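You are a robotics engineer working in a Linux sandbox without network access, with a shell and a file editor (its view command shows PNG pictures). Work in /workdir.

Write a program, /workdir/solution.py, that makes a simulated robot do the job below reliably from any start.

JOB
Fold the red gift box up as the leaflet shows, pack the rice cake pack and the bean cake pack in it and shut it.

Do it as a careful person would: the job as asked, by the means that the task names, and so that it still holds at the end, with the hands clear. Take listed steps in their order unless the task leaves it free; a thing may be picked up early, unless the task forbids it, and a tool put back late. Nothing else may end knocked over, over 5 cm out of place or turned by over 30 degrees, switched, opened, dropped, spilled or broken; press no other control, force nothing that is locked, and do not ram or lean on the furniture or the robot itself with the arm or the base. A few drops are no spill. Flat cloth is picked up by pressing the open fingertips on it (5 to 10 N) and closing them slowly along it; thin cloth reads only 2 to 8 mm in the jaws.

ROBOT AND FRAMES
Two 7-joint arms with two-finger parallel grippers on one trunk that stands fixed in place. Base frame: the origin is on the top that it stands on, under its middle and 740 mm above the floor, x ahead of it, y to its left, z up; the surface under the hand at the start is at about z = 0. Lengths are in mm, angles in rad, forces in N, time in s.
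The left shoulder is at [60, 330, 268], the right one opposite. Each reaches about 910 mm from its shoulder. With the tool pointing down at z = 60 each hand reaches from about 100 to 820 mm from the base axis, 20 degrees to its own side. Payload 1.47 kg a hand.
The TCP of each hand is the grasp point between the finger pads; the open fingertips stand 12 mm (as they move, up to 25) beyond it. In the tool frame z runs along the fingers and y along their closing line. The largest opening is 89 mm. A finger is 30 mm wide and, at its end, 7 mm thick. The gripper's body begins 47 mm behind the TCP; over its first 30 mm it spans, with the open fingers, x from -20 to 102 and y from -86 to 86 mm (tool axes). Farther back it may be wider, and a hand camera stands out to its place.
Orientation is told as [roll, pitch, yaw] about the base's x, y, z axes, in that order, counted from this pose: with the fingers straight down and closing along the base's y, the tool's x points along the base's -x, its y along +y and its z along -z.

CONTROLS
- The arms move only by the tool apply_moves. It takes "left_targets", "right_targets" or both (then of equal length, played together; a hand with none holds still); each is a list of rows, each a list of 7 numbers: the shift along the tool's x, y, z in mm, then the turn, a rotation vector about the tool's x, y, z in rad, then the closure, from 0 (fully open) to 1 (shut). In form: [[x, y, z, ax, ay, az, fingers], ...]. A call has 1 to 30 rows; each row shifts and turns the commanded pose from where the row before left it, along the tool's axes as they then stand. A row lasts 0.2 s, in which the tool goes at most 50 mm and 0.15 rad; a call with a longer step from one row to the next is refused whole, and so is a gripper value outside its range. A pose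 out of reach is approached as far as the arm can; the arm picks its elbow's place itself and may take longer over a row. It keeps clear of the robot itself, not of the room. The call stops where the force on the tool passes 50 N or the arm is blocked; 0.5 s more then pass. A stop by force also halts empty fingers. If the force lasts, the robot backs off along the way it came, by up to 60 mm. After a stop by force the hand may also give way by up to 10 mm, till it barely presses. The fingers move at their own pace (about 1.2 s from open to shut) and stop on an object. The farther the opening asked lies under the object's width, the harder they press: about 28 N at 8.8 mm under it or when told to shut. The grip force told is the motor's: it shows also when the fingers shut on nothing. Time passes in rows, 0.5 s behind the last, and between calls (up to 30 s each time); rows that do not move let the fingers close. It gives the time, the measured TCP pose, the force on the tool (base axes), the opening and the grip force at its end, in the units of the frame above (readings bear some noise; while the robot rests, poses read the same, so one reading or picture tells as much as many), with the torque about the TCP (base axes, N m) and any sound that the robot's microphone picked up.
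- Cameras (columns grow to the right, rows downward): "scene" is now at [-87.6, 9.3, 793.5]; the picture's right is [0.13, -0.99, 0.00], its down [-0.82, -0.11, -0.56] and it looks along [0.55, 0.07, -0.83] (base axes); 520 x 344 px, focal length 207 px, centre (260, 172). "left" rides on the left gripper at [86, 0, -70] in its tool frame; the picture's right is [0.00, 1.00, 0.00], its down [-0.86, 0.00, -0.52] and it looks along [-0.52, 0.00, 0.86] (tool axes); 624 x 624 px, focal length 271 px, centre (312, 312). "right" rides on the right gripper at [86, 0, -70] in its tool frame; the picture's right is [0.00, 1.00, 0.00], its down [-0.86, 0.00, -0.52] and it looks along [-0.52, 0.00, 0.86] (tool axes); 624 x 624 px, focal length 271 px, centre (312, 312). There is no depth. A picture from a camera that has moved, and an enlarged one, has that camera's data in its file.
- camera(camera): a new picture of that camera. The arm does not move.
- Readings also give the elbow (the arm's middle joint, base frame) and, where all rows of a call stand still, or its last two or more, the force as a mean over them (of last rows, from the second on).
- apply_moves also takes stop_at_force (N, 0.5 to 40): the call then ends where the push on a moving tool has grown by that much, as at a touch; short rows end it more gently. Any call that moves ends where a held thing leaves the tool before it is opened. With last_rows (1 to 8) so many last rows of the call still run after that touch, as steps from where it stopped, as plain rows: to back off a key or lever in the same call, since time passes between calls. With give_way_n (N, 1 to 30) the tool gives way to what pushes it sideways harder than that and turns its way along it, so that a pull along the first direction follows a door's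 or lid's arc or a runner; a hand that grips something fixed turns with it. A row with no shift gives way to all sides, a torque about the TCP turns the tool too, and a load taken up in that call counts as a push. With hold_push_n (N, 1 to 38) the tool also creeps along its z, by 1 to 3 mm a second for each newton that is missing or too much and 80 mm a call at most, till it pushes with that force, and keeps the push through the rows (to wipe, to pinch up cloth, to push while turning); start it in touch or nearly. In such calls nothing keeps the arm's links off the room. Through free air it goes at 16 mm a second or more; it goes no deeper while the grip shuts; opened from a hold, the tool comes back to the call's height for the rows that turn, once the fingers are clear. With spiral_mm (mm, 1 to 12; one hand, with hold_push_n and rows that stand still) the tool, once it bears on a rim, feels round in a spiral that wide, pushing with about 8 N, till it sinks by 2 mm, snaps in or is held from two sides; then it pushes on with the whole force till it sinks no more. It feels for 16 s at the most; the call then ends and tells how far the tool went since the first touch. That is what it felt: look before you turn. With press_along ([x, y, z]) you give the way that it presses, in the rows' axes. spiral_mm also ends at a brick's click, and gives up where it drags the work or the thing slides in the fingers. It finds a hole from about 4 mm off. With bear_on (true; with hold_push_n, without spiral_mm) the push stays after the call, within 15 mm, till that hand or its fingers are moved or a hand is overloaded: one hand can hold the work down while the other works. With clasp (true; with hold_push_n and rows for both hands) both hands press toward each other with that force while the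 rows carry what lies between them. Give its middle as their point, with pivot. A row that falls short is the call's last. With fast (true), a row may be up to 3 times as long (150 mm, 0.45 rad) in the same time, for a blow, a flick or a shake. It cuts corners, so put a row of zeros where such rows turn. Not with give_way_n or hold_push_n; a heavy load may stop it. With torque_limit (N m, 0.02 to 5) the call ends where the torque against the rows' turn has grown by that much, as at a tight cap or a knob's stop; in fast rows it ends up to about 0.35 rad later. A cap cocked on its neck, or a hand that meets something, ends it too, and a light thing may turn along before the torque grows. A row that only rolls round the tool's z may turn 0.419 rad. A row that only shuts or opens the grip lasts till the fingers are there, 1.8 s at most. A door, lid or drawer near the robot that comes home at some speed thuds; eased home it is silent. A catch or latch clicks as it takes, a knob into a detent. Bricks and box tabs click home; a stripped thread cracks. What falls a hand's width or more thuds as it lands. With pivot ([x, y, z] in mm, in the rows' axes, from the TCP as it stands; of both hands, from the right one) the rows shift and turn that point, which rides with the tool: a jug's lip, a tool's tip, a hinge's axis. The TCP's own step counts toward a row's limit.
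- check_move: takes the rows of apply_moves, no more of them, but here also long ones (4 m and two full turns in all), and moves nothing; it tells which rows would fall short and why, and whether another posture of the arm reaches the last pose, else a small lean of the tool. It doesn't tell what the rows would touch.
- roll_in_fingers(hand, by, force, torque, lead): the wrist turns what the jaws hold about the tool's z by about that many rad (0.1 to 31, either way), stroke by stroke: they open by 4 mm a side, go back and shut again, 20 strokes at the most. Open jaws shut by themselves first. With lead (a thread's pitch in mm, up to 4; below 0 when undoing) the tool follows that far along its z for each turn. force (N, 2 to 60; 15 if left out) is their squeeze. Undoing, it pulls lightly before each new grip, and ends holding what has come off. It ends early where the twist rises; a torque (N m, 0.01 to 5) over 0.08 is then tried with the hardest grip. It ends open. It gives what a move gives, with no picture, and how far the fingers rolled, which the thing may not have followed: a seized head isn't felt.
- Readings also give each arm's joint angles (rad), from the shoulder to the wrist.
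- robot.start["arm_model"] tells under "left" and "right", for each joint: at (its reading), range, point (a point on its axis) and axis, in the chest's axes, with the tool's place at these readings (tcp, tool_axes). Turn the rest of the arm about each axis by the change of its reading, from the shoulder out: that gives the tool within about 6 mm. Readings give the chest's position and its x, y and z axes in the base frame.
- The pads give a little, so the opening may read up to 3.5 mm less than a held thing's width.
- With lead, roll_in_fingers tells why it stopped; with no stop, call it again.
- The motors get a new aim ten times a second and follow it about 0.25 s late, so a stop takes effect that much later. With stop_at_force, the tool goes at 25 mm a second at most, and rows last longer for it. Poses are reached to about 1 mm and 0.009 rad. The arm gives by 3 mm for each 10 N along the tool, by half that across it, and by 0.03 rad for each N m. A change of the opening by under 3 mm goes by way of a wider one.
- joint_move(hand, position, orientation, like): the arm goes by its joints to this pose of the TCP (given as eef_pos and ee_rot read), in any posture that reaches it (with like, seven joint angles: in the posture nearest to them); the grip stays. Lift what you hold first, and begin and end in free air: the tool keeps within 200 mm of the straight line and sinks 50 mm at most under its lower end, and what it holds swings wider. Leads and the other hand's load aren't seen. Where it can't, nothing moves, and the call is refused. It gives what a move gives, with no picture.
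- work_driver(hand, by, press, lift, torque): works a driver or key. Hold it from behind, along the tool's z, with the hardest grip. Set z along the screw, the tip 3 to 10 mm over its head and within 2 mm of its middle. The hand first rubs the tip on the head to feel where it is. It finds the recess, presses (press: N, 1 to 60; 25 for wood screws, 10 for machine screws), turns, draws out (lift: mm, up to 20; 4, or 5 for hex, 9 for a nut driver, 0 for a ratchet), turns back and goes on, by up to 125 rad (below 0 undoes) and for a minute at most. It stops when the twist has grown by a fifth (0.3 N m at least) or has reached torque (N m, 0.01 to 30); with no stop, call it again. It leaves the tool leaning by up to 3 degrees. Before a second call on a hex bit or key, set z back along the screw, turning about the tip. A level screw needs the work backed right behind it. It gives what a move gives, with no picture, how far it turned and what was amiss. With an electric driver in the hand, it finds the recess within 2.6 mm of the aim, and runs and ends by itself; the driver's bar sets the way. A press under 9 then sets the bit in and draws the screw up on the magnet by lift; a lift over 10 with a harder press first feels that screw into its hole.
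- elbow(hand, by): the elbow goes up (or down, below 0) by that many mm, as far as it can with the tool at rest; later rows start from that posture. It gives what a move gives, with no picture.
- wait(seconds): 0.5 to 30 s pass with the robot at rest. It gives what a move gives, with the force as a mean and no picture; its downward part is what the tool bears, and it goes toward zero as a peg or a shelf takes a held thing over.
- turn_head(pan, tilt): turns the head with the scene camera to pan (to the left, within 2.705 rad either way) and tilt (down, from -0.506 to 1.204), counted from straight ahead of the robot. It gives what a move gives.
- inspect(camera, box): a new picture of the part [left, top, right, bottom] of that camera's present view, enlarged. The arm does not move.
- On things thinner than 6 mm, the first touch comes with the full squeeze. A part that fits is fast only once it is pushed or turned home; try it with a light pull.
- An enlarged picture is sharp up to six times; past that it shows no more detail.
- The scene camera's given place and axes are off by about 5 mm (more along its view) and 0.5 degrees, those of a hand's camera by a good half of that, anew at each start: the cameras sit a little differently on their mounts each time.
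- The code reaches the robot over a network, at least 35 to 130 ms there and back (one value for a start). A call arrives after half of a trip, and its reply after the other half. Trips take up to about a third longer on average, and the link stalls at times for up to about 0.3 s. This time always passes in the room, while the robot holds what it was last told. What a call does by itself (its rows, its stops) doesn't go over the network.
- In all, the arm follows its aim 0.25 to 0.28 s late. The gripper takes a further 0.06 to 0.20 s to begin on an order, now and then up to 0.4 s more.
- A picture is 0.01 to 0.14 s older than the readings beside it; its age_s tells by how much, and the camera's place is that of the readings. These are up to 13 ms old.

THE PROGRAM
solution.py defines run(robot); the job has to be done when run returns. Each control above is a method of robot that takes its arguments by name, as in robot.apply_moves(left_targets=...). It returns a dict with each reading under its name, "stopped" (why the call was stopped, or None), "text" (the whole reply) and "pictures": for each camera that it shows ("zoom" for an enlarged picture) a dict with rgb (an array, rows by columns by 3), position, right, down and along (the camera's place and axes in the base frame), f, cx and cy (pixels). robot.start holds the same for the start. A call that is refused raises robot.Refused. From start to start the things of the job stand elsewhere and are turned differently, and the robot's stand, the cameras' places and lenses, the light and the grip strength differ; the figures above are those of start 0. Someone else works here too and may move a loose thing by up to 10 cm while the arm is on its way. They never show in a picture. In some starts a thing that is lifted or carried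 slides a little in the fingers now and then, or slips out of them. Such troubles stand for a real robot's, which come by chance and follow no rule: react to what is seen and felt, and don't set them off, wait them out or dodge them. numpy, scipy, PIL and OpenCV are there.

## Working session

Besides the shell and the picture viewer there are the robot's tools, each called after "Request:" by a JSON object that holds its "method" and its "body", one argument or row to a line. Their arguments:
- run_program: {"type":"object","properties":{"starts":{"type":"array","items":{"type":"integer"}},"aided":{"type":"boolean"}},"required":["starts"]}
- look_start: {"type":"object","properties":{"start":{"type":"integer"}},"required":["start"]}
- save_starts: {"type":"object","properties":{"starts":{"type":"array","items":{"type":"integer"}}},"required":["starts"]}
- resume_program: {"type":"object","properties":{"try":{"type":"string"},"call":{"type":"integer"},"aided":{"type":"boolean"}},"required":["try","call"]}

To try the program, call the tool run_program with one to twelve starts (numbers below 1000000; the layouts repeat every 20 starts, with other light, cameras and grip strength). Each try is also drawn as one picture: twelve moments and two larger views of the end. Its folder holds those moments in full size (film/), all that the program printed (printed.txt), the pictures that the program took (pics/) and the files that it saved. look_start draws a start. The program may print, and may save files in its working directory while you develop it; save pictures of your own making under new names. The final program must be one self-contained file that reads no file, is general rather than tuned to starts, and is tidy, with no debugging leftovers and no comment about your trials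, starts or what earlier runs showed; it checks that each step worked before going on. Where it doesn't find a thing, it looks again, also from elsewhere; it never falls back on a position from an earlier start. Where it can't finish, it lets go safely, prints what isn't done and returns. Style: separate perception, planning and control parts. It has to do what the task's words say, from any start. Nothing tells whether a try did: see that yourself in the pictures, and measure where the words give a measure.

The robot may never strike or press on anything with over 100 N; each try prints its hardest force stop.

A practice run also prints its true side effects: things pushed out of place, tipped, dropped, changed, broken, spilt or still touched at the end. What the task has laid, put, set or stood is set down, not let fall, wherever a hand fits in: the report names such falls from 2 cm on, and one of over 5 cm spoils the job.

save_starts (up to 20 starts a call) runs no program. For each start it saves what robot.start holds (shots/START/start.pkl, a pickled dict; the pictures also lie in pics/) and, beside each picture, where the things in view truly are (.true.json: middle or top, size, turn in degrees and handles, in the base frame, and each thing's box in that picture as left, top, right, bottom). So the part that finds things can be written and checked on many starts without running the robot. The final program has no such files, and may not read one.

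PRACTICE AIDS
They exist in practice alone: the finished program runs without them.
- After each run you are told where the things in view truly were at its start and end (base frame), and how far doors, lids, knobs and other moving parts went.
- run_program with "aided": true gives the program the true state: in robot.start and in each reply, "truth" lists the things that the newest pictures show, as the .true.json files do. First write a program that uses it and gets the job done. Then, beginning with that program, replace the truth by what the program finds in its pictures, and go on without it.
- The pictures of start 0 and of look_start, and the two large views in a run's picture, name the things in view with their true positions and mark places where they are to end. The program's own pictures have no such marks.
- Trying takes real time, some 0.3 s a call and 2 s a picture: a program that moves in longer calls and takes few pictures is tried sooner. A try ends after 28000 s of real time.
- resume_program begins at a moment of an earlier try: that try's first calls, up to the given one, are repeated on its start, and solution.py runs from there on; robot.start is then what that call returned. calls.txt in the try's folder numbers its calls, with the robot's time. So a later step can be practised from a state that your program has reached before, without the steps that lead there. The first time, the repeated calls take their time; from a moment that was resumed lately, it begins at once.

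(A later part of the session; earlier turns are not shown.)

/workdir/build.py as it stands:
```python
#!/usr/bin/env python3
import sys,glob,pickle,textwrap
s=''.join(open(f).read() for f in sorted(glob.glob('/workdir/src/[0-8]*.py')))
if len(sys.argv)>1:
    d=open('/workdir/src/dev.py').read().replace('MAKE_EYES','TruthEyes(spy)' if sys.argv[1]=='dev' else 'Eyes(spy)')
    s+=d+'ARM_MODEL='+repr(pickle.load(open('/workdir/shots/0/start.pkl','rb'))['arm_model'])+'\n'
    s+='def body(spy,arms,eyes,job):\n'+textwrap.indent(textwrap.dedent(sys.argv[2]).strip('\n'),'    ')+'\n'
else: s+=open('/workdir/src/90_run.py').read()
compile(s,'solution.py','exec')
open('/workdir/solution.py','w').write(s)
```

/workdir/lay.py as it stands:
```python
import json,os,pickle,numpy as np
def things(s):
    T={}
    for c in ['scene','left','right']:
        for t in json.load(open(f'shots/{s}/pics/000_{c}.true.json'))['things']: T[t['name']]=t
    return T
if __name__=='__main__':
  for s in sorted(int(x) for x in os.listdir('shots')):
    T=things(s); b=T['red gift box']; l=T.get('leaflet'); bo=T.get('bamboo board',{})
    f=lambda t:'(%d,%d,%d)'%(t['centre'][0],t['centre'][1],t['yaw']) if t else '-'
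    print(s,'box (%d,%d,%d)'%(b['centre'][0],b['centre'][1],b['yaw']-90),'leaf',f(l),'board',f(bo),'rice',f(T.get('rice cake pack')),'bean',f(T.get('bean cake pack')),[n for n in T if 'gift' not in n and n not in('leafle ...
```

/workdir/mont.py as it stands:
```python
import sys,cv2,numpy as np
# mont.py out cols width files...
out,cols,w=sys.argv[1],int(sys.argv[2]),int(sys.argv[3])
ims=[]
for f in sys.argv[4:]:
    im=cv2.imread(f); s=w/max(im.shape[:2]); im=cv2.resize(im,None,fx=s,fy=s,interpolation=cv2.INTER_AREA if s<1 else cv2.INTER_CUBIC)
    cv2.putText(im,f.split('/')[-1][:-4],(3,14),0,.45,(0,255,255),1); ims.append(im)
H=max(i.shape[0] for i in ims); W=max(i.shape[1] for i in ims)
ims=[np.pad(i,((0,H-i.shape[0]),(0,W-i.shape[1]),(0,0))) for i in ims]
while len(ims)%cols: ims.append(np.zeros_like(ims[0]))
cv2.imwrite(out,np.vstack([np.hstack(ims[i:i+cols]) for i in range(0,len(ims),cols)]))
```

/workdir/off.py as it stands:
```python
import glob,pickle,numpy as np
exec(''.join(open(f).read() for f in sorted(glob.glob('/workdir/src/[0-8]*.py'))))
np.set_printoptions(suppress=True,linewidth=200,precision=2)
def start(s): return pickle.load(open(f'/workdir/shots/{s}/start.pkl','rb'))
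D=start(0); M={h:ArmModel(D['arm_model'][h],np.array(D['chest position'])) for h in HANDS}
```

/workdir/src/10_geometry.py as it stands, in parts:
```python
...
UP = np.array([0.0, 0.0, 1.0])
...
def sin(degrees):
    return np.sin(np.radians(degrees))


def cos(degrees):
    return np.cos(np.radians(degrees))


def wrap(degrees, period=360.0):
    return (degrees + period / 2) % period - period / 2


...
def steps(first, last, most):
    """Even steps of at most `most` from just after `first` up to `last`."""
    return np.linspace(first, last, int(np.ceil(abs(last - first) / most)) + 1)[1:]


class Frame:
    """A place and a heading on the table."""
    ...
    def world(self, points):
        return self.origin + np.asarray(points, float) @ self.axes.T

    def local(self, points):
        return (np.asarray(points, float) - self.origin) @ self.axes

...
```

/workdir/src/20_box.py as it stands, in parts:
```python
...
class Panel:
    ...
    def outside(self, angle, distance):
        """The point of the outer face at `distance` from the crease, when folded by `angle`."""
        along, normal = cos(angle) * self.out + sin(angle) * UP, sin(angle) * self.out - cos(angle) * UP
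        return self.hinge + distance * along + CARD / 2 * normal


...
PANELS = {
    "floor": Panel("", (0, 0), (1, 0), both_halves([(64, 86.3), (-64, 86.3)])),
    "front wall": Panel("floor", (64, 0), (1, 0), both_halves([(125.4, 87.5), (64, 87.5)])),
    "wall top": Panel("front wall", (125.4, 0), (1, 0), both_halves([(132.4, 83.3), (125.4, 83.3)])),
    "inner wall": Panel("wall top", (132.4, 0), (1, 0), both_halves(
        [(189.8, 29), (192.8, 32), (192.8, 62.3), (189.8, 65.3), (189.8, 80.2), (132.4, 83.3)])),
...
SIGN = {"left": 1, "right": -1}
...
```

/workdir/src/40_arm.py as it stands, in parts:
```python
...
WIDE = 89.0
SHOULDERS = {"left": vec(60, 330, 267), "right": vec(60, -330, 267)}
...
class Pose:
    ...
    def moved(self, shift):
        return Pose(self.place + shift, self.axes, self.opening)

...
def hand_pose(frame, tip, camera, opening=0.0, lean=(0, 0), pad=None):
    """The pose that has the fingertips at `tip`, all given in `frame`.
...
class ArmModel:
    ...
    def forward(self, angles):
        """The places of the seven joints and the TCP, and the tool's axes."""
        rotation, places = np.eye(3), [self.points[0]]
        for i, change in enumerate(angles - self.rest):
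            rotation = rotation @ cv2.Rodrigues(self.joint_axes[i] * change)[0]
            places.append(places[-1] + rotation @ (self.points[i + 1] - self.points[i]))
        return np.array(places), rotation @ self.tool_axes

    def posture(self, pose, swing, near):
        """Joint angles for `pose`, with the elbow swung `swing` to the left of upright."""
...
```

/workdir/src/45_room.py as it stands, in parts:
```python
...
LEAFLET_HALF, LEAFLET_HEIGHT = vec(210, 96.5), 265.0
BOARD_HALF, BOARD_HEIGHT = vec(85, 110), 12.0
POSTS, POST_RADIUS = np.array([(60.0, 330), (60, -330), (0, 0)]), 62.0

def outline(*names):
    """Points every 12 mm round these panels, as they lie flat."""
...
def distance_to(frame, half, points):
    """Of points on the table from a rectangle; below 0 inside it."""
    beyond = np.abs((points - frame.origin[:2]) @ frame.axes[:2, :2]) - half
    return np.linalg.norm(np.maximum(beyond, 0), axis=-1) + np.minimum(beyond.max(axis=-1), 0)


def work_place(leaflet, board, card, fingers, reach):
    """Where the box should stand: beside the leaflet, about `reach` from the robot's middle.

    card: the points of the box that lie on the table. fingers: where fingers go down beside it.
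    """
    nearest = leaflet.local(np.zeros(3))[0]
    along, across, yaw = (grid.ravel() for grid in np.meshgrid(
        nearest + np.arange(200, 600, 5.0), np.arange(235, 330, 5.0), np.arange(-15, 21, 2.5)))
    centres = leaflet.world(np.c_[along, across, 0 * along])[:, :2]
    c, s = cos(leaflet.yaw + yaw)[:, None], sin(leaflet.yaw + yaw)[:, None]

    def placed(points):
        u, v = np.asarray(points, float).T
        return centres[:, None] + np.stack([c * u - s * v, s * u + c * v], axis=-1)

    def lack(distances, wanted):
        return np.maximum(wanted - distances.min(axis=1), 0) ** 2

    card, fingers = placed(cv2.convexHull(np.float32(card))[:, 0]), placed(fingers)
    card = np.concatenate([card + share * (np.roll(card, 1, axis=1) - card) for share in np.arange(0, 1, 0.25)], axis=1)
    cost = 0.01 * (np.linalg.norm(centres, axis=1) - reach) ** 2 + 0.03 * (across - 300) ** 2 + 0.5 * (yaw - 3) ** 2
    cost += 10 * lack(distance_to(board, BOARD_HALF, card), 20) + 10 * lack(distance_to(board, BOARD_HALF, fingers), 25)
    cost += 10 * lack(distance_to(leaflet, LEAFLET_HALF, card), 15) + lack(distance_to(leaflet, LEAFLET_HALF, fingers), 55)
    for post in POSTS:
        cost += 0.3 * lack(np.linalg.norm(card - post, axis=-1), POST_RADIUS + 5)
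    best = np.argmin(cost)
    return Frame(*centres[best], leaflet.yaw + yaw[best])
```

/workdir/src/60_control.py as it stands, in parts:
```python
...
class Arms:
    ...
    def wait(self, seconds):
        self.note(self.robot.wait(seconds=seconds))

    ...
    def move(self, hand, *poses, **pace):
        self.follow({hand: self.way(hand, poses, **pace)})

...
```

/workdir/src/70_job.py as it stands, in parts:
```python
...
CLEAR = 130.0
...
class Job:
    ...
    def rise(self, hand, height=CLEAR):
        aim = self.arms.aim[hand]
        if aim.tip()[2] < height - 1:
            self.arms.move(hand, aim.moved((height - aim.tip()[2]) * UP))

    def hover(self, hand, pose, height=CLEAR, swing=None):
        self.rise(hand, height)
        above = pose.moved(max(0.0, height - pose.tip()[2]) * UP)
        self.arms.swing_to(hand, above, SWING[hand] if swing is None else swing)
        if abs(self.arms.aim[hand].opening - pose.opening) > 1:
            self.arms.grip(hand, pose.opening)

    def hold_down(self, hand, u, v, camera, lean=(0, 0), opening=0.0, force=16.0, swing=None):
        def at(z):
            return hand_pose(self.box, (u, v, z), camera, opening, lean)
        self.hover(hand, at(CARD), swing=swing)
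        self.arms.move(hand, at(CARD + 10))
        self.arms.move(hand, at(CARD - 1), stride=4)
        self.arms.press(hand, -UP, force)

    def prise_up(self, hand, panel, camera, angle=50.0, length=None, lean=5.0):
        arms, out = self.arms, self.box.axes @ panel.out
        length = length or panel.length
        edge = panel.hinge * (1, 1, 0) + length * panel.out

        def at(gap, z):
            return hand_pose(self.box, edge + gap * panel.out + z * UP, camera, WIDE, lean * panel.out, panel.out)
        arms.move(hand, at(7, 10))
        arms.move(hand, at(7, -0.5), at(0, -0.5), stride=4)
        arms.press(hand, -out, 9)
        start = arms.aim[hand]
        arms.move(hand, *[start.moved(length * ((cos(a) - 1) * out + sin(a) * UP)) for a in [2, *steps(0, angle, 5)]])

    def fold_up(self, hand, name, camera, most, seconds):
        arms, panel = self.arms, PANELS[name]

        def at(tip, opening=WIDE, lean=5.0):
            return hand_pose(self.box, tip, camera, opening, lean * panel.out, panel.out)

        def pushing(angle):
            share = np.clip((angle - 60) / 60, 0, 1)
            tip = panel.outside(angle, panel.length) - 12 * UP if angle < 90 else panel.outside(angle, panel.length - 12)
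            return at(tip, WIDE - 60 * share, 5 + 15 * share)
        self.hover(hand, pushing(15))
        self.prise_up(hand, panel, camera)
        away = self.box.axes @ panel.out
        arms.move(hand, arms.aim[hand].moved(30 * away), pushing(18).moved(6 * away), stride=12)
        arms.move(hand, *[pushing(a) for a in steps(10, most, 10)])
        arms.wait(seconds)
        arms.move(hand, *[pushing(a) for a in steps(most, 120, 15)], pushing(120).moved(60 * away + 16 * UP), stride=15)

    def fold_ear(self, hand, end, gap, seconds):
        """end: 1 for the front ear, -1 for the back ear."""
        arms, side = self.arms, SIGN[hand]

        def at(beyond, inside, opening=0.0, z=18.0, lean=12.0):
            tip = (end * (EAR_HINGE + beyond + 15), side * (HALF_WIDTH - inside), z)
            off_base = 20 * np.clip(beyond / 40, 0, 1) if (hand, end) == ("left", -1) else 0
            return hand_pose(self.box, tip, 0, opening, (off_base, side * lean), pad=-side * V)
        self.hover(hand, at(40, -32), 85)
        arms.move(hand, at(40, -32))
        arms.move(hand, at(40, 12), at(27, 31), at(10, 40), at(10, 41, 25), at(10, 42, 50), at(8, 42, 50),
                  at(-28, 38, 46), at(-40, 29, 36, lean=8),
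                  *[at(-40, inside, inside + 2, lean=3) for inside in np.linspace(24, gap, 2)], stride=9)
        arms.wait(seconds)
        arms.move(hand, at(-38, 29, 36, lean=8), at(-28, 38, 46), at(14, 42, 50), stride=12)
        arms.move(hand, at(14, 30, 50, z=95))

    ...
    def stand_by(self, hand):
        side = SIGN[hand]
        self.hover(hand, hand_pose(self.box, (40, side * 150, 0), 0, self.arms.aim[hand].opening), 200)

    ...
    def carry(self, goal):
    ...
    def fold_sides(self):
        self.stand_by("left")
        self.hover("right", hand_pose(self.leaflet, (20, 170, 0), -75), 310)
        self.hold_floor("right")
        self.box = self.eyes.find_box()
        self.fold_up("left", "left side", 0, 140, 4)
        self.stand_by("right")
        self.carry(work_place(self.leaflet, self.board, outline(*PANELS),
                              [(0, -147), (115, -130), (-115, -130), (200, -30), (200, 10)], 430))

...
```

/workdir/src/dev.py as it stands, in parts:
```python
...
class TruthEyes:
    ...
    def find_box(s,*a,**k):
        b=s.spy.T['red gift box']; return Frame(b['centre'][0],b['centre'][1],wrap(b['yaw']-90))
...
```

View /workdir/runs/027_start9/film.png

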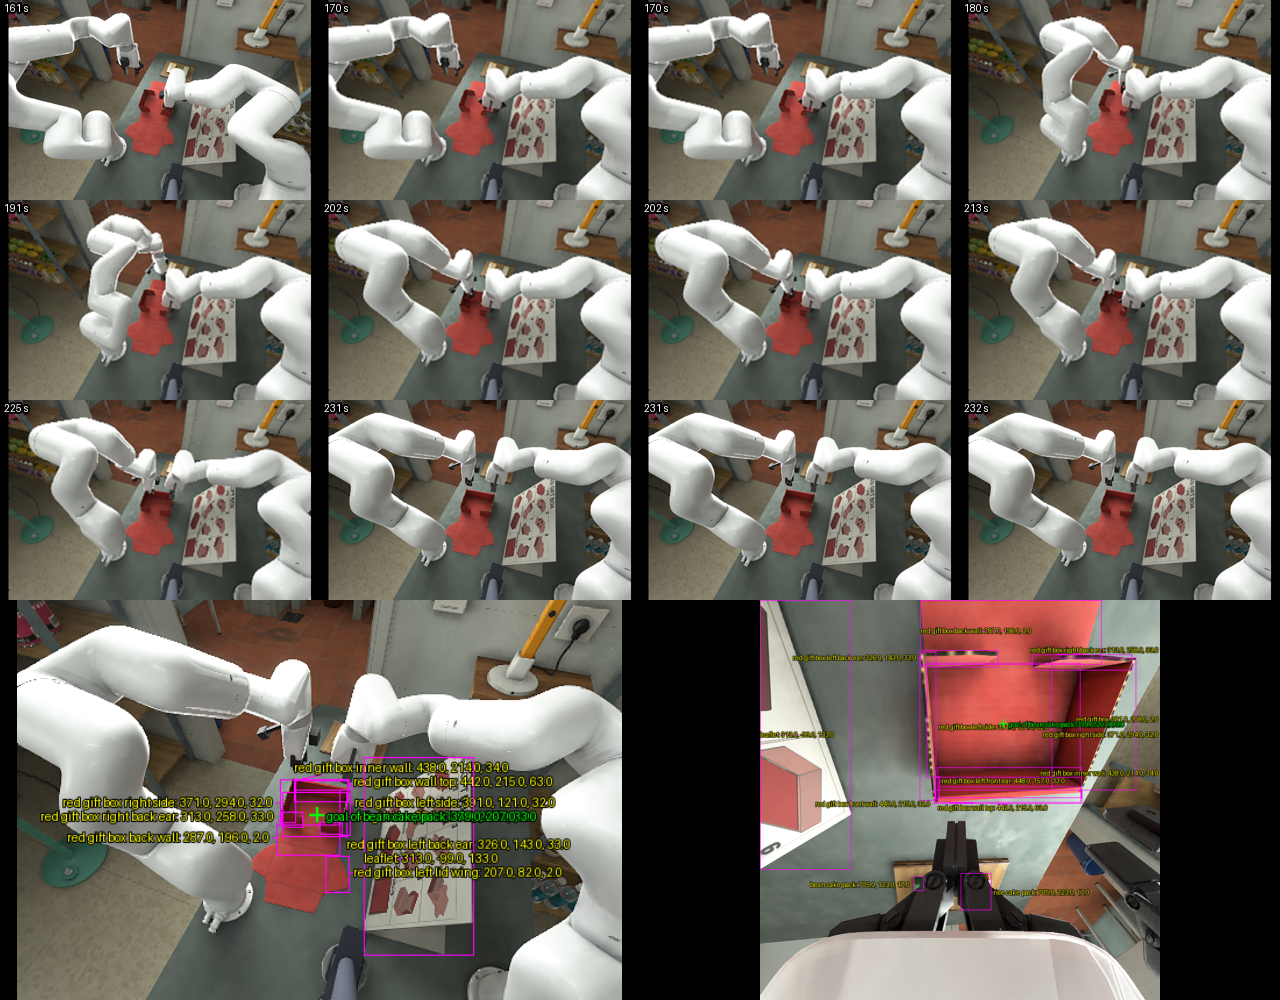

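```bash
cd /workdir && python3 -c "
from lay import *
T=things(9)
for n,t in T.items(): print(n,{k:v for k,v in t.items() if k not in('name',)})
"
```

```text
red gift box {'centre': [316.0, 162.0, 2.0], 'size': [173.0, 128.0, 3.0], 'yaw': 96.0, 'tilt': 0, 'foot_top_z': [0.0, 3.0], 'box': [431, 0, 624, 169]}
rice cake pack {'centre': [705.0, 223.0, 17.0], 'size': [100.0, 48.0, 18.0], 'yaw': 180.0, 'tilt': 0, 'foot_top_z': [8.0, 26.0], 'box': [460, 369, 511, 421]}
red gift box inside {'top': [314.0, 162.0, 3.0], 'size': [146.0, 91.0], 'yaw': 96.0}
bean cake pack {'centre': [705.0, 123.0, 17.0], 'size': [100.0, 48.0, 18.0], 'yaw': 180.0, 'tilt': 0, 'foot_top_z': [8.0, 26.0], 'box': [396, 369, 414, 422]}
leaflet {'centre': [313.0, -99.0, 133.0], 'size': [420.0, 193.0, 265.0], 'yaw': -175.0, 'tilt': 0, 'foot_top_z': [0.0, 265.0], 'box': [0, 0, 355, 509]}
red gift box left front ear {'centre': [418.0, 55.0, 2.0], 'handles': [[439.0, 70.0, 2.0]], 'moves': 'turns', 'axis': [0.11, -0.99, 0.0], 'pivot': [389.0, 52.0, 2.0], 'now': -0.0, 'shut_open': [90.0, 0.0], 'box': [374, 165, 430, 230]}
red gift box left side {'centre': [329.0, 45.0, 2.0], 'moves': 'turns', 'axis': [-0.99, -0.11, 0.0], 'pivot': [325.0, 76.0, 2.0], 'now': -0.0, 'shut_open': [90.0, 0.0], 'box': [371, 0, 449, 174]}
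red gift box right front ear {'centre': [393.0, 288.0, 2.0], 'handles': [[416.0, 286.0, 2.0]], 'moves': 'turns', 'axis': [0.11, -0.99, 0.0], 'pivot': [363.0, 286.0, 2.0], 'now': -0.0, 'shut_open': [90.0, 0.0], 'box': [592, 141, 624, 206]}
red gift box wall top {'centre': [444.0, 176.0, 2.0], 'moves': 'turns', 'axis': [0.11, -0.99, 0.0], 'pivot': [440.0, 176.0, 2.0], 'now': -0.0, 'shut_open': [90.0, 0.0], 'box': [428, 212, 585, 235]}
red gift box front wall {'centre': [410.0, 172.0, 2.0], 'moves': 'turns', 'axis': [0.11, -0.99, 0.0], 'pivot': [380.0, 169.0, 2.0], 'now': -0.0, 'shut_open': [90.0, 0.0], 'box': [424, 146, 613, 230]}
red gift box inner wall {'centre': [477.0, 180.0, 2.0], 'handles': [[499.0, 182.0, 2.0]], 'moves': 'turns', 'axis': [0.11, -0.99, 0.0], 'pivot': [447.0, 176.0, 2.0], 'now': -0.0, 'shut_open': [90.0, 0.0], 'box': [425, 218, 582, 282]}
red gift box left back ear {'centre': [239.0, 36.0, 2.0], 'handles': [[215.0, 45.0, 2.0]], 'moves': 'turns', 'axis': [-0.11, 0.99, 0.0], 'pivot': [268.0, 38.0, 2.0], 'now': 0.0, 'shut_open': [90.0, 0.0]}
red gift box right side {'centre': [303.0, 278.0, 2.0], 'moves': 'turns', 'axis': [0.99, 0.11, 0.0], 'pivot': [306.0, 248.0, 2.0], 'now': -0.0, 'shut_open': [90.0, 0.0], 'box': [615, 119, 624, 143]}
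red gift box back wall {'centre': [222.0, 152.0, 2.0], 'moves': 'turns', 'axis': [-0.11, 0.99, 0.0], 'pivot': [252.0, 155.0, 2.0], 'now': -0.0, 'shut_open': [90.0, 0.0]}
red gift box right back ear {'centre': [214.0, 268.0, 2.0], 'handles': [[192.0, 262.0, 2.0]], 'moves': 'turns', 'axis': [-0.11, 0.99, 0.0], 'pivot': [243.0, 272.0, 2.0], 'now': 0.0, 'shut_open': [90.0, 0.0]}
bamboo board {'centre': [705.0, 173.0, 6.0], 'size': [170.0, 220.0, 12.0], 'yaw': 180.0, 'tilt': 0, 'foot_top_z': [0.0, 12.0], 'box': [371, 347, 539, 428]}
```

```bash
cd /workdir && python3 - <<'E'
import re
s=open('src/45_room.py').read()
i=s.index('def work_place')
s=s[:i]+'''def work_place(leaflet, board, card, hands):
    """Where the box should stand: beside the leaflet, short of the board, and handy for both arms.

    card: the points of the box that lie on the table. hands: where each hand goes down.
    """
    nearest = leaflet.local(np.zeros(3))[0]
    along, across, yaw = (grid.ravel() for grid in np.meshgrid(
        nearest + np.arange(250, 600, 6.0), np.arange(205, 336, 6.0), np.arange(-24, 25, 3.0)))
    centres = leaflet.world(np.c_[along, across, 0 * along])[:, :2]
    c, s = cos(leaflet.yaw + yaw)[:, None], sin(leaflet.yaw + yaw)[:, None]

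    def placed(points):
        u, v = np.asarray(points, float).T
        return centres[:, None] + np.stack([c * u - s * v, s * u + c * v], axis=-1)

    def lack(distances, wanted):
        return np.maximum(wanted - distances.min(axis=1), 0) ** 2

    card = placed(cv2.approxPolyDP(cv2.convexHull(np.float32(card)), 2, True)[:, 0])
    card = np.concatenate([card + share * (np.roll(card, 1, axis=1) - card) for share in np.arange(0, 1, 0.25)], axis=1)
    cost = 0.03 * (across - 300) ** 2 + 0.5 * yaw ** 2 + 0.002 * (along - nearest - 420) ** 2
    cost += 10 * lack(distance_to(board, BOARD_HALF, card), 20) + 10 * lack(distance_to(leaflet, LEAFLET_HALF, card), 15)
    for post in POSTS:
        cost += 0.3 * lack(np.linalg.norm(card - post, axis=-1), POST_RADIUS + 5)
    for hand, points in hands.items():
        fingers = placed(points)
        reach = np.linalg.norm(fingers - SHOULDERS[hand][:2], axis=-1)
        cost += 10 * lack(distance_to(board, BOARD_HALF, fingers), 25) + lack(distance_to(leaflet, LEAFLET_HALF, fingers), 55)
        cost += 0.3 * lack(reach, NEAREST) + lack(-reach, -FARTHEST[hand])
    best = np.argmin(cost)
    return Frame(*centres[best], leaflet.yaw + yaw[best])
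'''
s=s.replace("POSTS, POST_RADIUS","NEAREST, FARTHEST = 220.0, {\"left\": 690.0, \"right\": 650.0}\nPOSTS, POST_RADIUS")
open('src/45_room.py','w').write(s)
E
cat > wp.py <<'E'
from off import *
from lay import things
import time
def room(s):
    T=things(s); l=T.get('leaflet') or {4:dict(centre=[275,-100],yaw=180),12:dict(centre=[300,-105],yaw=180)}[s]; r,g=T['rice cake pack'],T['bean cake pack']; c=(np.array(r['centre'])+g['centre'])/2
    return Frame(*l['centre'][:2],wrap(l['yaw']+180)),Frame(*c[:2],r['yaw'])
if __name__=='__main__':
  for s in [x for x in range(20) if x!=13]:
    L,B=room(s); out=[]
    for card,hands in [(outline(*PANELS),{'right':[(0,-147),(115,-130),(-115,-130),(56,-68),(0,-50)],'left':[(200,-30),(200,10),(0,147),(-60,110)]}),
                       (outline('floor','lid','flap','left wing','right wing'),{'right':[(-203,-134),(-296,-20),(-203,-40)],'left':[(-203,115),(-203,60)]})]:
        t=time.time(); P=work_place(L,B,card,hands)
        W=lambda p:P.world(np.c_[np.array(p,float),np.zeros(len(p))])[:,:2]
        out.append('(%d,%d,%d) L%d R%d leaf%d board%d'%(*P.origin[:2],P.yaw,np.linalg.norm(W(hands['left'])-[60,330],axis=1).min(),np.linalg.norm(W(hands['right'])-[60,-330],axis=1).max(),distance_to(L,LEAFLET_HALF,W(hands['right'])).min(),distance_to(B,BOARD_HALF,W(card)).min()))
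    print(s,*out,'%.1fs'%(time.time()-t),sep=' | ')
E
python3 wp.py
```

```text
0 | (330,188,7) L201 R568 leaf52 board21 | (474,190,-2) L216 R531 leaf75 board12 | 0.2s
1 | (304,245,-9) L204 R576 leaf79 board31 | (461,237,-3) L203 R573 leaf109 board7 | 0.2s
2 | (414,195,1) L293 R616 leaf57 board43 | (486,196,1) L222 R532 leaf70 board87 | 0.3s
3 | (358,179,1) L240 R567 leaf51 board29 | (478,181,-2) L221 R524 leaf70 board34 | 0.2s
4 | (370,201,3) L245 R594 leaf57 board22 | (484,201,0) L221 R538 leaf70 board35 | 0.2s
5 | (373,222,15) L227 R646 leaf57 board31 | (504,264,15) L219 R565 leaf76 board22 | 0.3s
6 | (445,165,-8) L344 R602 leaf57 board59 | (463,163,-8) L219 R525 leaf70 board169 | 0.3s
7 | (362,216,8) L228 R613 leaf58 board37 | (488,232,2) L221 R563 leaf82 board24 | 0.2s
8 | (398,180,7) L270 R613 leaf57 board126 | (489,185,7) L220 R507 leaf64 board151 | 0.2s
9 | (389,209,5) L260 R619 leaf57 board33 | (490,218,5) L219 R543 leaf70 board57 | 0.3s
10 | (418,218,0) L298 R633 leaf57 board84 | (484,218,0) L221 R553 leaf70 board147 | 0.2s
11 | (342,175,3) L221 R557 leaf58 board19 | (460,150,-9) L220 R518 leaf69 board13 | 0.2s
12 | (418,196,0) L298 R617 leaf57 board58 | (484,196,0) L221 R533 leaf70 board108 | 0.2s
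14 | (406,-12,-47) L445 R419 leaf57 board152 | (496,-108,-47) L423 R477 leaf70 board147 | 0.2s
15 | (433,210,-4) L321 R632 leaf57 board67 | (475,207,-4) L221 R553 leaf70 board133 | 0.3s
16 | (282,231,-20) L205 R553 leaf75 board68 | (466,188,-5) L214 R536 leaf75 board17 | 0.2s
17 | (352,180,-1) L237 R561 leaf52 board16 | (466,172,-7) L219 R530 leaf70 board26 | 0.2s
18 | (387,206,2) L263 R608 leaf57 board22 | (488,210,2) L222 R543 leaf70 board35 | 0.3s
19 | (392,233,7) L259 R644 leaf57 board139 | (493,245,7) L218 R563 leaf70 board156 | 0.2s
```

```bash
cd /workdir && python3 - <<'E'
s=open('src/70_job.py').read()
s=s.replace('''[(0, -147), (115, -130), (-115, -130), (200, -30), (200, 10)], 430))''','''{"right": [(0, -147), (115, -130), (-115, -130), (56, -68), (0, -50)],
                               "left": [(200, -30), (200, 10), (0, 147), (-60, 110)]}))''')
s=s.rstrip('\n')+'''

    def hold_lid(self, hand):
        side = SIGN[hand]
        self.hold_down(hand, -203, side * 52, side * 75, lean=(0, side * 12), swing=15)

    def to_lid_place(self):
        self.box = self.eyes.find_box()
        self.stand_by("right")
        self.carry(work_place(self.leaflet, self.board, outline("floor", "lid", "flap", "left wing", "right wing"),
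                              {"right": [(-203, -134), (-296, -20), (-203, -40)], "left": [(-203, 115), (-203, 60)]}))

    def fold_wings(self):
        self.stand_by("left")
        self.hold_lid("right")
        self.box = self.eyes.find_box()
        self.fold_up("left", "left wing", 0, 172, 4)
        self.stand_by("left")
        self.stand_by("right")
        self.hold_lid("left")
        self.box = self.eyes.find_box()
        self.fold_up("right", "right wing", 0, 172, 4)


'''
open('src/70_job.py','w').write(s)
E
./build.py dev "
arms.aim['left'].opening=30; arms.aim['right'].opening=0
job.leaflet,job.board=Frame(313,-99,5),Frame(705,173,180)
job.to_lid_place(); job.fold_wings(); job.rise('right'); snap(spy)
"
```

```text
(no output)
```

Request:
{"method": "resume_program", "body": {
  "try": "027_start9",
  "call": 137,
  "aided": true
}}

```text
start 9: the program ran to its end; ended at 295 s after 35 calls; force stops 1, the hardest at 50 N; side effects: none; picture: runs/028_start9/film.png
truly, at the start (base frame, mm): red gift box middle [316.0, 162.0, 2.0], turned 96.0 degrees; rice cake pack middle [705.0, 223.0, 17.0], turned 180.0 degrees; red gift box inside top [314.0, 162.0, 3.0], turned 96.0 degrees; bean cake pack middle [705.0, 123.0, 17.0], turned 180.0 degrees; leaflet middle [313.0, -99.0, 133.0], turned -175.0 degrees; red gift box left front ear middle [418.0, 55.0, 2.0], turned to -0.0 degrees (shut 90.0, open 0.0); red gift box left side middle [329.0, 45.0, 2.0], turned to -0.0 degrees (shut 90.0, open 0.0); red gift box right front ear middle [393.0, 288.0, 2.0], turned to -0.0 degrees (shut 90.0, open 0.0); red gift box wall top middle [444.0, 176.0, 2.0], turned to -0.0 degrees (shut 90.0, open 0.0); red gift box front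 wall middle [410.0, 172.0, 2.0], turned to -0.0 degrees (shut 90.0, open 0.0); red gift box inner wall middle [477.0, 180.0, 2.0], turned to -0.0 degrees (shut 90.0, open 0.0); red gift box left back ear middle [239.0, 36.0, 2.0], turned to 0.0 degrees (shut 90.0, open 0.0); red gift box right side middle [303.0, 278.0, 2.0], turned to -0.0 degrees (shut 90.0, open 0.0); red gift box back wall middle [222.0, 152.0, 2.0], turned to -0.0 degrees (shut 90.0, open 0.0); red gift box right back ear middle [214.0, 268.0, 2.0], turned to 0.0 degrees (shut 90.0, open 0.0); bamboo board middle [705.0, 173.0, 6.0], turned 180.0 degrees
truly, at the end (base frame, mm): red gift box middle [490.0, 218.0, 2.0], turned 95.0 degrees; rice cake pack middle [705.0, 223.0, 17.0], turned 180.0 degrees; red gift box inside top [488.0, 218.0, 3.0], turned 95.0 degrees; bean cake pack middle [705.0, 123.0, 17.0], turned 180.0 degrees; red gift box right lid wing middle [296.0, 281.0, 23.0], turned to 96.5 degrees (shut 90.0, open 0.0); red gift box lid middle [306.0, 202.0, 2.0], turned to 0.1 degrees (shut 90.0, open 0.0); red gift box lid flap middle [222.0, 195.0, 2.0], turned to 0.4 degrees (shut 90.0, open 0.0); red gift box back wall middle [396.0, 210.0, 2.0], turned to -0.1 degrees (shut 90.0, open 0.0); red gift box right back ear middle [424.0, 270.0, 32.0], turned to 88.4 degrees (shut 90.0, open 0.0); red gift box left lid wing middle [313.0, 98.0, 2.0], turned to 0.3 degrees (shut 90.0, open 0.0); red gift box left back ear middle [433.0, 155.0, 33.0], turned to 87.1 degrees (shut 90.0, open 0.0); red gift box right side middle [483.0, 305.0, 32.0], turned to 89.7 degrees (shut 90.0, open 0.0); red gift box left side middle [498.0, 131.0, 32.0], turned to 88.7 degrees (shut 90.0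, open 0.0); red gift box left front ear middle [556.0, 166.0, 33.0], turned to 89.6 degrees (shut 90.0, open 0.0); red gift box wall top middle [551.0, 224.0, 63.0], turned to 80.2 degrees (shut 90.0, open 0.0); red gift box inner wall middle [547.0, 223.0, 34.0], turned to 99.0 degrees (shut 90.0, open 0.0)
truly, parts that move: red gift box left front ear turns from 90 (shut) to 0 (open) degrees: -0 at the start, -0 to 90.2 on the way, 89.6 at the end; red gift box left side turns from 90 (shut) to 0 (open) degrees: -0 at the start, -0 to 90.7 on the way, 88.7 at the end; red gift box right front ear turns from 90 (shut) to 0 (open) degrees: -0 at the start, -0 to 95.1 on the way, 89.6 at the end; red gift box wall top turns from 90 (shut) to 0 (open) degrees: -0 at the start, -0 to 80.5 on the way, 80.2 at the end; red gift box front wall turns from 90 (shut) to 0 (open) degrees: -0 at the start, -0 to 90.4 on the way, 89.6 at the end; red gift box inner wall turns from 90 (shut) to 0 (open) degrees: -0 at the start, -0 to 119.8 on the way, 99 at the end; red gift box left back ear turns from 90 (shut) to 0 (open) degrees: 0 at the start, 0 to 87.3 on the way, 87.1 at the end; red gift box right side turns from 90 (shut) to 0 (open) degrees: -0 at the start, -0 to 89.7 on the way, 89.7 at the end
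FAILED a move was cut short: stopped in row 3 (left hand): the force on the tool passed its limit at 50 N (the readings are from after the stop); the commanded pose is now the measured one
35 {'wt': 80, 'feL': 90, 'feR': 90, 'sR': 89, 'iw': 99, 'fw': 90, 'sL': 90, 'beR': 87, 'beL': 88, 'bw': 0, 'wR': 0, 'wL': 96, 'lid': 0, 'fl': 0, 'box': '490,218,2,y5,t0'}
```

```bash
cd /workdir && ./lg
```

```text
/workdir/runs/028_start9
1 232 rise R 444,140,225 w0 F0,1,0 o0 wt=80 feL=90 feR=90 sR=89 iw=99 fw=90 sL=89 beR=87 beL=88 box=381,208,2,y7,t0
2 237 hover R 439,64,224 w0 F0,-1,0 o0 
3 239 hover L 370,294,151 w30 F0,0,0 o0 
4 240 hover L 371,294,151 w60 F0,-1,0 o0 
5 242 take_side L 370,293,50 w60 F0,0,-1 o0 
6 243 take_side L 371,293,50 w3 F0,0,0 o0 box=381,207,2,y7,t0
7 246 carry L 483,305,49 w3 F0,0,0 o0 sL=90 box=491,218,2,y5,t0
8 248 let_go L 483,304,49 w50 F0,0,0 o0 
9 249 rise L 482,305,153 w50 F0,0,0 o0 
10 250 rise L 482,306,224 w50 F-1,0,0 o0 
11 251 hover L 518,371,222 w50 F0,0,-1 o-1 
12 253 hover R 294,143,154 w0 F1,0,0 o0 
13 254 hold_down R 295,143,36 w0 F-1,0,0 o0 
14 256 hold_down R 295,144,30 w0 F-1,-2,8 o0 
15 256 press R 295,144,29 w0 F-2,-3,12 o0 
16 257 press R 295,144,29 w0 F-2,-3,13 o0 
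17 258 press R 295,144,29 w0 F-4,-3,16 o0 
18 260 hover L 281,289,142 w50 F0,0,0 o14 
19 261 hover L 281,289,142 w89 F0,0,0 o15 
20 262 prise_up L 280,298,26 w89 F0,-1,0 o16 
21 264 prise_up L 281,292,16 w89 F-1,2,4 o15 
22 265 press L 282,292,16 w89 F0,7,2 o15 
23 265 press L 281,291,16 w89 F0,10,0 o15 
24 268 prise_up L 283,271,57 w89 F-2,7,4 o16 wL=50
25 270 fold_up L 281,295,21 w89 F0,0,0 o16 wL=21
26 274 fold_up L 286,238,38 w29 F1,1,3 o16 wL=172
27 279 fold_up L 286,238,38 w29 F1,0,3 o15 
28 281 fold_up L 279,318,82 w29 F0,1,0 o15 wL=100
29 282 rise L 279,317,224 w29 F0,-1,-1 o15 
30 285 hover L 518,371,225 w29 F0,0,0 o14 
31 287 rise R 293,142,225 w0 F0,0,-2 o0 box=490,218,2,y5,t0
32 290 hover R 544,72,224 w0 F0,0,1 o0 
33 292 hover L 284,257,154 w29 F0,1,-2 o0 
34 294 hover L 284,257,154 w0 F0,0,0 o0 
35 295 hold_down L 284,254,40 w0 F0,0,-1 o0 wL=96 stops so far: 1, the hardest at 50 N stopped in row 3 (left hand): the force on the tool passed its limit at 50 N (the readings are from after the stop); the commanded pose is now the measured one
FAILED a move was cut short: stopped in row 3 (left hand): the force on the tool passed its limit at 50 N (the readings are from after the stop); the commanded pose is now the measured one
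```

```bash
cd /workdir && python3 - <<'E'
s=open('src/70_job.py').read()
s=s.replace('''self.hold_down(hand, -203, side * 52, side * 75, lean=(0, side * 12), swing=15)''','''self.hold_down(hand, -203, 28 if hand == "left" else -52, side * 80, lean=(0, side * 12), swing=15)''')
s=s.rstrip('\n')+'''

    def fold_flap(self, most=176, seconds=6):
        self.rise("right")
        self.hold_down("left", -122, 0, 0, lean=(14, 0), swing=15)
        self.box = self.eyes.find_box()
        self.fold_up("right", "flap", -90, most, seconds)


'''
open('src/70_job.py','w').write(s)
E
./build.py dev "
arms.aim['left'].opening=29; arms.aim['right'].opening=0
job.leaflet,job.board=Frame(313,-99,5),Frame(705,173,180)
job.hold_lid('left'); job.box=eyes.find_box(); job.fold_up('right','right wing',0,172,4); job.fold_flap(); job.rise('right'); snap(spy)
"
```

```text
(no output)
```

Request:
{"method": "resume_program", "body": {
  "try": "028_start9",
  "call": 169,
  "aided": true
}}

```text
start 9: the program ran to its end; ended at 333 s after 27 calls; force stops 0; side effects: gift back is still touched; picture: runs/029_start9/film.png
truly, at the start (base frame, mm): red gift box middle [316.0, 162.0, 2.0], turned 96.0 degrees; rice cake pack middle [705.0, 223.0, 17.0], turned 180.0 degrees; red gift box inside top [314.0, 162.0, 3.0], turned 96.0 degrees; bean cake pack middle [705.0, 123.0, 17.0], turned 180.0 degrees; leaflet middle [313.0, -99.0, 133.0], turned -175.0 degrees; red gift box left front ear middle [418.0, 55.0, 2.0], turned to -0.0 degrees (shut 90.0, open 0.0); red gift box left side middle [329.0, 45.0, 2.0], turned to -0.0 degrees (shut 90.0, open 0.0); red gift box right front ear middle [393.0, 288.0, 2.0], turned to -0.0 degrees (shut 90.0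, open 0.0); red gift box wall top middle [444.0, 176.0, 2.0], turned to -0.0 degrees (shut 90.0, open 0.0); red gift box front wall middle [410.0, 172.0, 2.0], turned to -0.0 degrees (shut 90.0, open 0.0); red gift box inner wall middle [477.0, 180.0, 2.0], turned to -0.0 degrees (shut 90.0, open 0.0); red gift box left back ear middle [239.0, 36.0, 2.0], turned to 0.0 degrees (shut 90.0, open 0.0); red gift box right side middle [303.0, 278.0, 2.0], turned to -0.0 degrees (shut 90.0, open 0.0); red gift box back wall middle [222.0, 152.0, 2.0], turned to -0.0 degrees (shut 90.0, open 0.0); red gift box right back ear middle [214.0, 268.0, 2.0], turned to 0.0 degrees (shut 90.0, open 0.0); bamboo board middle [705.0, 173.0, 6.0], turned 180.0 degrees
truly, at the end (base frame, mm): red gift box middle [496.0, 243.0, 2.0], turned 91.0 degrees; rice cake pack middle [705.0, 223.0, 17.0], turned 180.0 degrees; red gift box inside top [494.0, 243.0, 3.0], turned 91.0 degrees; bean cake pack middle [705.0, 123.0, 17.0], turned 180.0 degrees; red gift box back wall middle [401.0, 241.0, 1.0], turned to -0.0 degrees (shut 90.0, open 0.0); red gift box left back ear middle [435.0, 184.0, 33.0], turned to 87.0 degrees (shut 90.0, open 0.0); red gift box lid middle [311.0, 239.0, 2.0], turned to 0.1 degrees (shut 90.0, open 0.0); red gift box left lid wing middle [310.0, 148.0, 22.0], turned to 66.6 degrees (shut 90.0, open 0.0); red gift box right back ear middle [433.0, 299.0, 32.0], turned to 88.2 degrees (shut 90.0, open 0.0); red gift box right lid wing middle [307.0, 317.0, 23.0], turned to 99.7 degrees (shut 90.0, open 0.0); red gift box left side middle [498.0, 156.0, 32.0], turned to 88.7 degrees (shut 90.0, open 0.0); red gift box lid flap middle [227.0, 237.0, 2.0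], turned to 0.3 degrees (shut 90.0, open 0.0); red gift box right side middle [494.0, 330.0, 32.0], turned to 89.6 degrees (shut 90.0, open 0.0); red gift box inner wall middle [553.0, 244.0, 34.0], turned to 99.1 degrees (shut 90.0, open 0.0); leaflet middle [313.0, -99.0, 133.0], turned -175.0 degrees; red gift box wall top middle [557.0, 244.0, 63.0], turned to 80.2 degrees (shut 90.0, open 0.0)
truly, parts that move: red gift box left front ear turns from 90 (shut) to 0 (open) degrees: -0 at the start, -0 to 89.6 on the way, 89.6 at the end; red gift box left side turns from 90 (shut) to 0 (open) degrees: -0 at the start, -0 to 88.8 on the way, 88.7 at the end; red gift box right front ear turns from 90 (shut) to 0 (open) degrees: -0 at the start, -0 to 89.6 on the way, 89.6 at the end; red gift box wall top turns from 90 (shut) to 0 (open) degrees: -0 at the start, -0 to 80.4 on the way, 80.2 at the end; red gift box front wall turns from 90 (shut) to 0 (open) degrees: -0 at the start, -0 to 89.6 on the way, 89.6 at the end; red gift box inner wall turns from 90 (shut) to 0 (open) degrees: -0 at the start, -0 to 99.1 on the way, 99.1 at the end; red gift box left back ear turns from 90 (shut) to 0 (open) degrees: 0 at the start, 0 to 87.2 on the way, 87 at the end; red gift box right side turns from 90 (shut) to 0 (open) degrees: -0 at the start, -0 to 89.7 on the way, 89.6 at the end
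FAILED it found no way there; nothing moved
26 {'sR': 89, 'sL': 90, 'feR': 90, 'feL': 90, 'wt': 80, 'beR': 87, 'beL': 88, 'iw': 99, 'fw': 90, 'bw': 0, 'wL': 100, 'lid': 0, 'fl': 0, 'wR': 67, 'box': '496,243,2,y1,t0'}
```

```bash
cd /workdir && ./lg
```

```text
/workdir/runs/029_start9
1 293 hover L 285,233,154 w29 F0,0,-1 o0 sR=89 sL=90 feR=90 feL=90 wt=80 beR=87 beL=88 iw=99 fw=90 wL=100 box=490,218,2,y5,t0
2 294 hover L 285,233,154 w0 F1,0,0 o0 
3 295 hold_down L 285,233,37 w0 F0,0,-1 o0 
4 296 hold_down L 286,233,29 w0 F-6,-2,14 o0 box=491,218,2,y5,t0
5 297 press L 286,233,29 w0 F-6,1,18 o0 
6 299 hover R 296,111,142 w0 F0,-1,0 o19 
7 301 hover R 296,111,142 w88 F0,0,-1 o17 
8 302 prise_up R 297,103,26 w88 F0,-1,1 o18 
9 304 prise_up R 297,108,16 w89 F2,-4,3 o18 
10 305 press R 297,109,16 w89 F0,-6,4 o19 
11 306 press R 297,109,16 w89 F0,-6,3 o18 
12 306 press R 297,109,16 w89 F0,-6,3 o18 
13 307 press R 297,109,16 w89 F0,-9,2 o18 
14 310 prise_up R 296,122,48 w88 F1,-16,-5 o13 wR=38
15 312 fold_up R 298,106,20 w88 F1,0,0 o17 wR=14 box=491,219,2,y5,t0
16 316 fold_up R 294,163,43 w30 F0,-6,10 o14 wR=116 box=495,240,2,y2,t0
17 321 fold_up R 294,163,43 w30 F-1,-5,10 o14 box=496,240,2,y2,t0
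18 322 fold_up R 293,158,43 w42 F0,-1,-2 o2 wR=68 box=496,242,2,y1,t0 stopped in row 3 (right hand): the held thing left the tool; the commanded pose is now the measured one
19 323 fold_up L 288,233,29 w0 F0,4,15 o-1 wR=75 box=496,243,2,y1,t0
20 325 fold_up R 299,83,82 w29 F0,0,0 o16 wR=67
21 326 rise R 299,82,154 w29 F0,0,0 o16 
22 328 rise L 284,232,153 w0 F0,0,0 o0 box=495,243,2,y1,t0
23 330 hover L 375,208,154 w0 F0,0,1 o0 
24 331 hold_down L 375,208,37 w0 F0,0,-1 o0 
25 332 hold_down L 375,208,30 w0 F-6,2,14 o0 box=496,243,2,y1,t0
26 333 press L 375,208,30 w0 F-6,3,18 o0 
FAILED it found no way there; nothing moved
```

```bash
cd /workdir && cat > t.py <<'E'
from off import *
print(M['right'].limits)
box=Frame(496,243,1); near=np.array([1.1,.3,0,1.5,0,1.2,-2.])
for cam in (0,-45,-70,-90,90,135,180):
    p=hand_pose(box,(-296,0,130),cam,89,(-5,0),-U)
    a=M['right'].posture(p,0,near); pl,ax=M['right'].forward(a); print(cam,a,np.linalg.norm(pl[7]-p.place),np.abs(ax-p.axes).max())
print(pl)
E
python3 t.py; tail -4 runs/029_start9/calls.txt | cut -c1-400; python3 mont.py v/m.png 2 640 runs/029_start9/film/0[5-8]*
```

```text
[[-3.05 -2.02 -3.05 -0.05 -3.05 -1.66 -3.05]
 [ 3.05  2.06  3.05  3.16  3.05  3.11  3.05]]
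0 [ 1.39  0.6  -0.01  1.46 -0.09  1.06  1.4 ] 0.0002892129810200238 2.2904801545708953e-07
-45 [ 1.33  0.58 -0.01  1.49 -0.09  1.05  2.13] 0.00023760339471286265 3.002657235073869e-07
-70 [ 1.31  0.53 -0.01  1.57 -0.09  1.02  2.55] 0.00019191333101154276 6.378496221898233e-07
-90 [ 1.3   0.48 -0.01  1.64 -0.09  1.    2.89] 0.0002536598471368689 1.1360459218024907e-06
90 [ 1.3   0.48 -0.01  1.64 -0.09  1.   -0.25] 0.0002533585418375141 1.134647648584142e-06
135 [ 1.33  0.58 -0.01  1.49 -0.09  1.05 -1.01] 0.00023901206265881288 2.963969159136548e-07
180 [ 1.39  0.6  -0.01  1.46 -0.09  1.06 -1.74] 0.00029135570202524884 2.2787145442793033e-07
[[  60.1  -330.1   268.1 ]
 [  60.1  -330.1   268.1 ]
 [  90.63 -167.53  509.96]
 [  99.17 -125.09  480.33]
 [ 165.29  206.88  386.81]
 [ 165.29  206.88  386.81]
 [ 185.16  282.18  291.29]
 [ 198.21  282.31  142.06]]
192 329.8 s joint_move
193 331.0 s apply_moves
194 332.2 s apply_moves
195 333.0 s apply_moves
```

View /workdir/v/m.png

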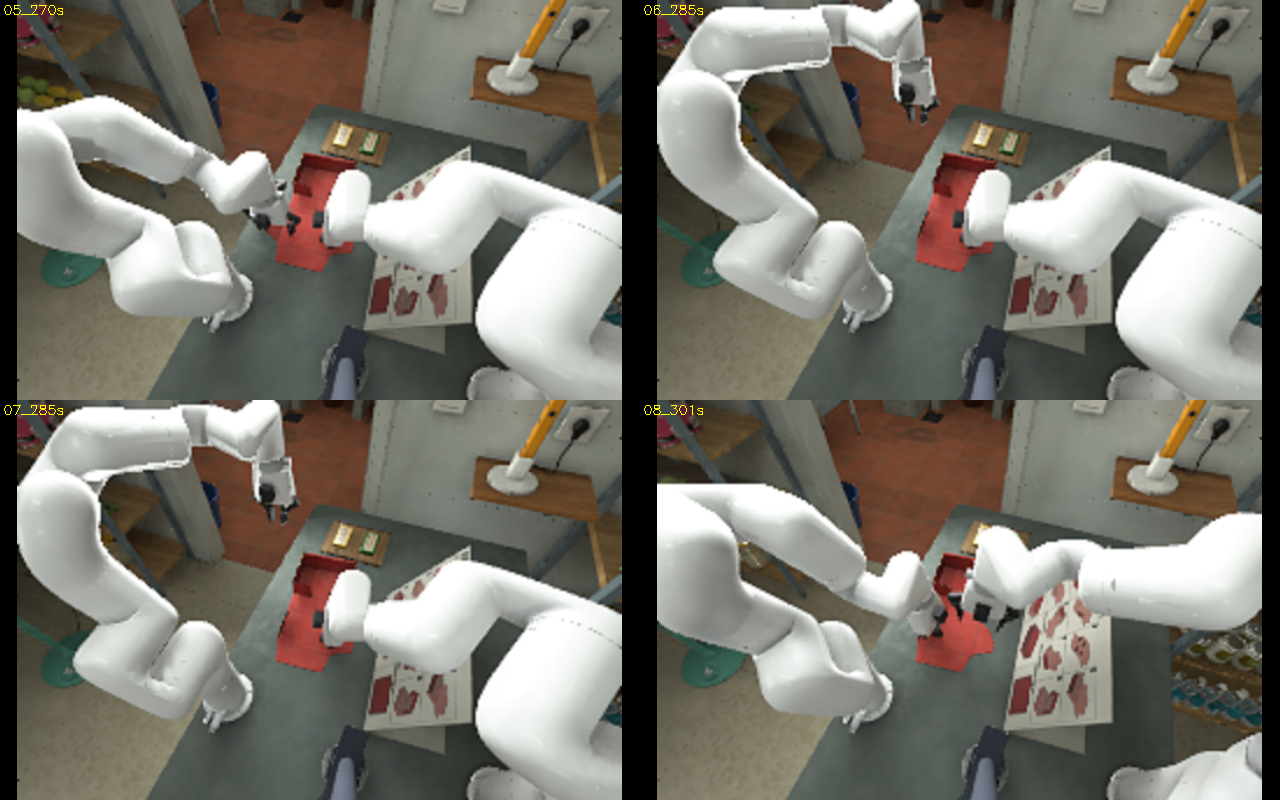

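```bash
cd /workdir && python3 - <<'E'
s=open('src/70_job.py').read()
s=s.replace('''self.hold_down(hand, -203, 28 if hand == "left" else -52, side * 80, lean=(0, side * 12), swing=15)''','''self.hold_down(hand, -203, side * 22, side * 80, lean=(0, side * 20), swing=15)''')
s=s.replace('''self.hold_down("left", -122, 0, 0, lean=(14, 0), swing=15)''','''self.hold_down("left", -128, 0, 0, lean=(12, 14), swing=50)''')
s=s.replace('''def prise_up(self, hand, panel, camera, angle=50.0, length=None, lean=5.0):''','''def prise_up(self, hand, panel, camera, angle=50.0, opening=WIDE, length=None, lean=5.0):''')
s=s.replace('''camera, WIDE, lean * panel.out, panel.out)
        arms.move(hand, at(7, 10))''','''camera, opening, lean * panel.out, panel.out)
        arms.move(hand, at(7, 10))''')
i=s.index('    def fold_up('); j=s.index('    def fold_ear(')
s=s[:i]+'''    def fold_up(self, hand, name, camera, most, seconds, height=CLEAR):
        arms, panel = self.arms, PANELS[name]

        def pushing(angle):
            depth, opening, lean = (np.interp(angle, (20, 60, 120, 170), values)
                                    for values in ((17, 11, 11, 11), (55, 55, 27, 27), (5, 5, 20, 28)))
            tip = panel.outside(angle, panel.length) - depth * UP if angle < 90 else panel.outside(angle, panel.length - depth)
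            return hand_pose(self.box, tip, camera, opening, lean * panel.out, panel.out)
        self.hover(hand, pushing(20), height)
        self.prise_up(hand, panel, camera, 50, 55)
        away = self.box.axes @ panel.out
        arms.move(hand, arms.aim[hand].moved(28 * away), pushing(21).moved(8 * away), stride=12)
        arms.move(hand, *[pushing(a) for a in steps(11, most, 10)])
        arms.wait(seconds)
        arms.move(hand, *[pushing(a) for a in steps(most, 120, 15)], pushing(120).moved(60 * away + 16 * UP), stride=15)

'''+s[j:]
s=s.replace('''self.fold_up("right", "flap", -90, most, seconds)''','''self.fold_up("right", "flap", -90, most, seconds, 85)''')
open('src/70_job.py','w').write(s)
E
./build.py dev "
arms.aim['left'].opening=29; arms.aim['right'].opening=0
job.leaflet,job.board=Frame(313,-99,5),Frame(705,173,180)
job.hold_lid('left'); job.box=eyes.find_box(); job.fold_up('right','right wing',0,170,4); job.fold_flap(); job.rise('right'); snap(spy)
"
```

```text
(no output)
```

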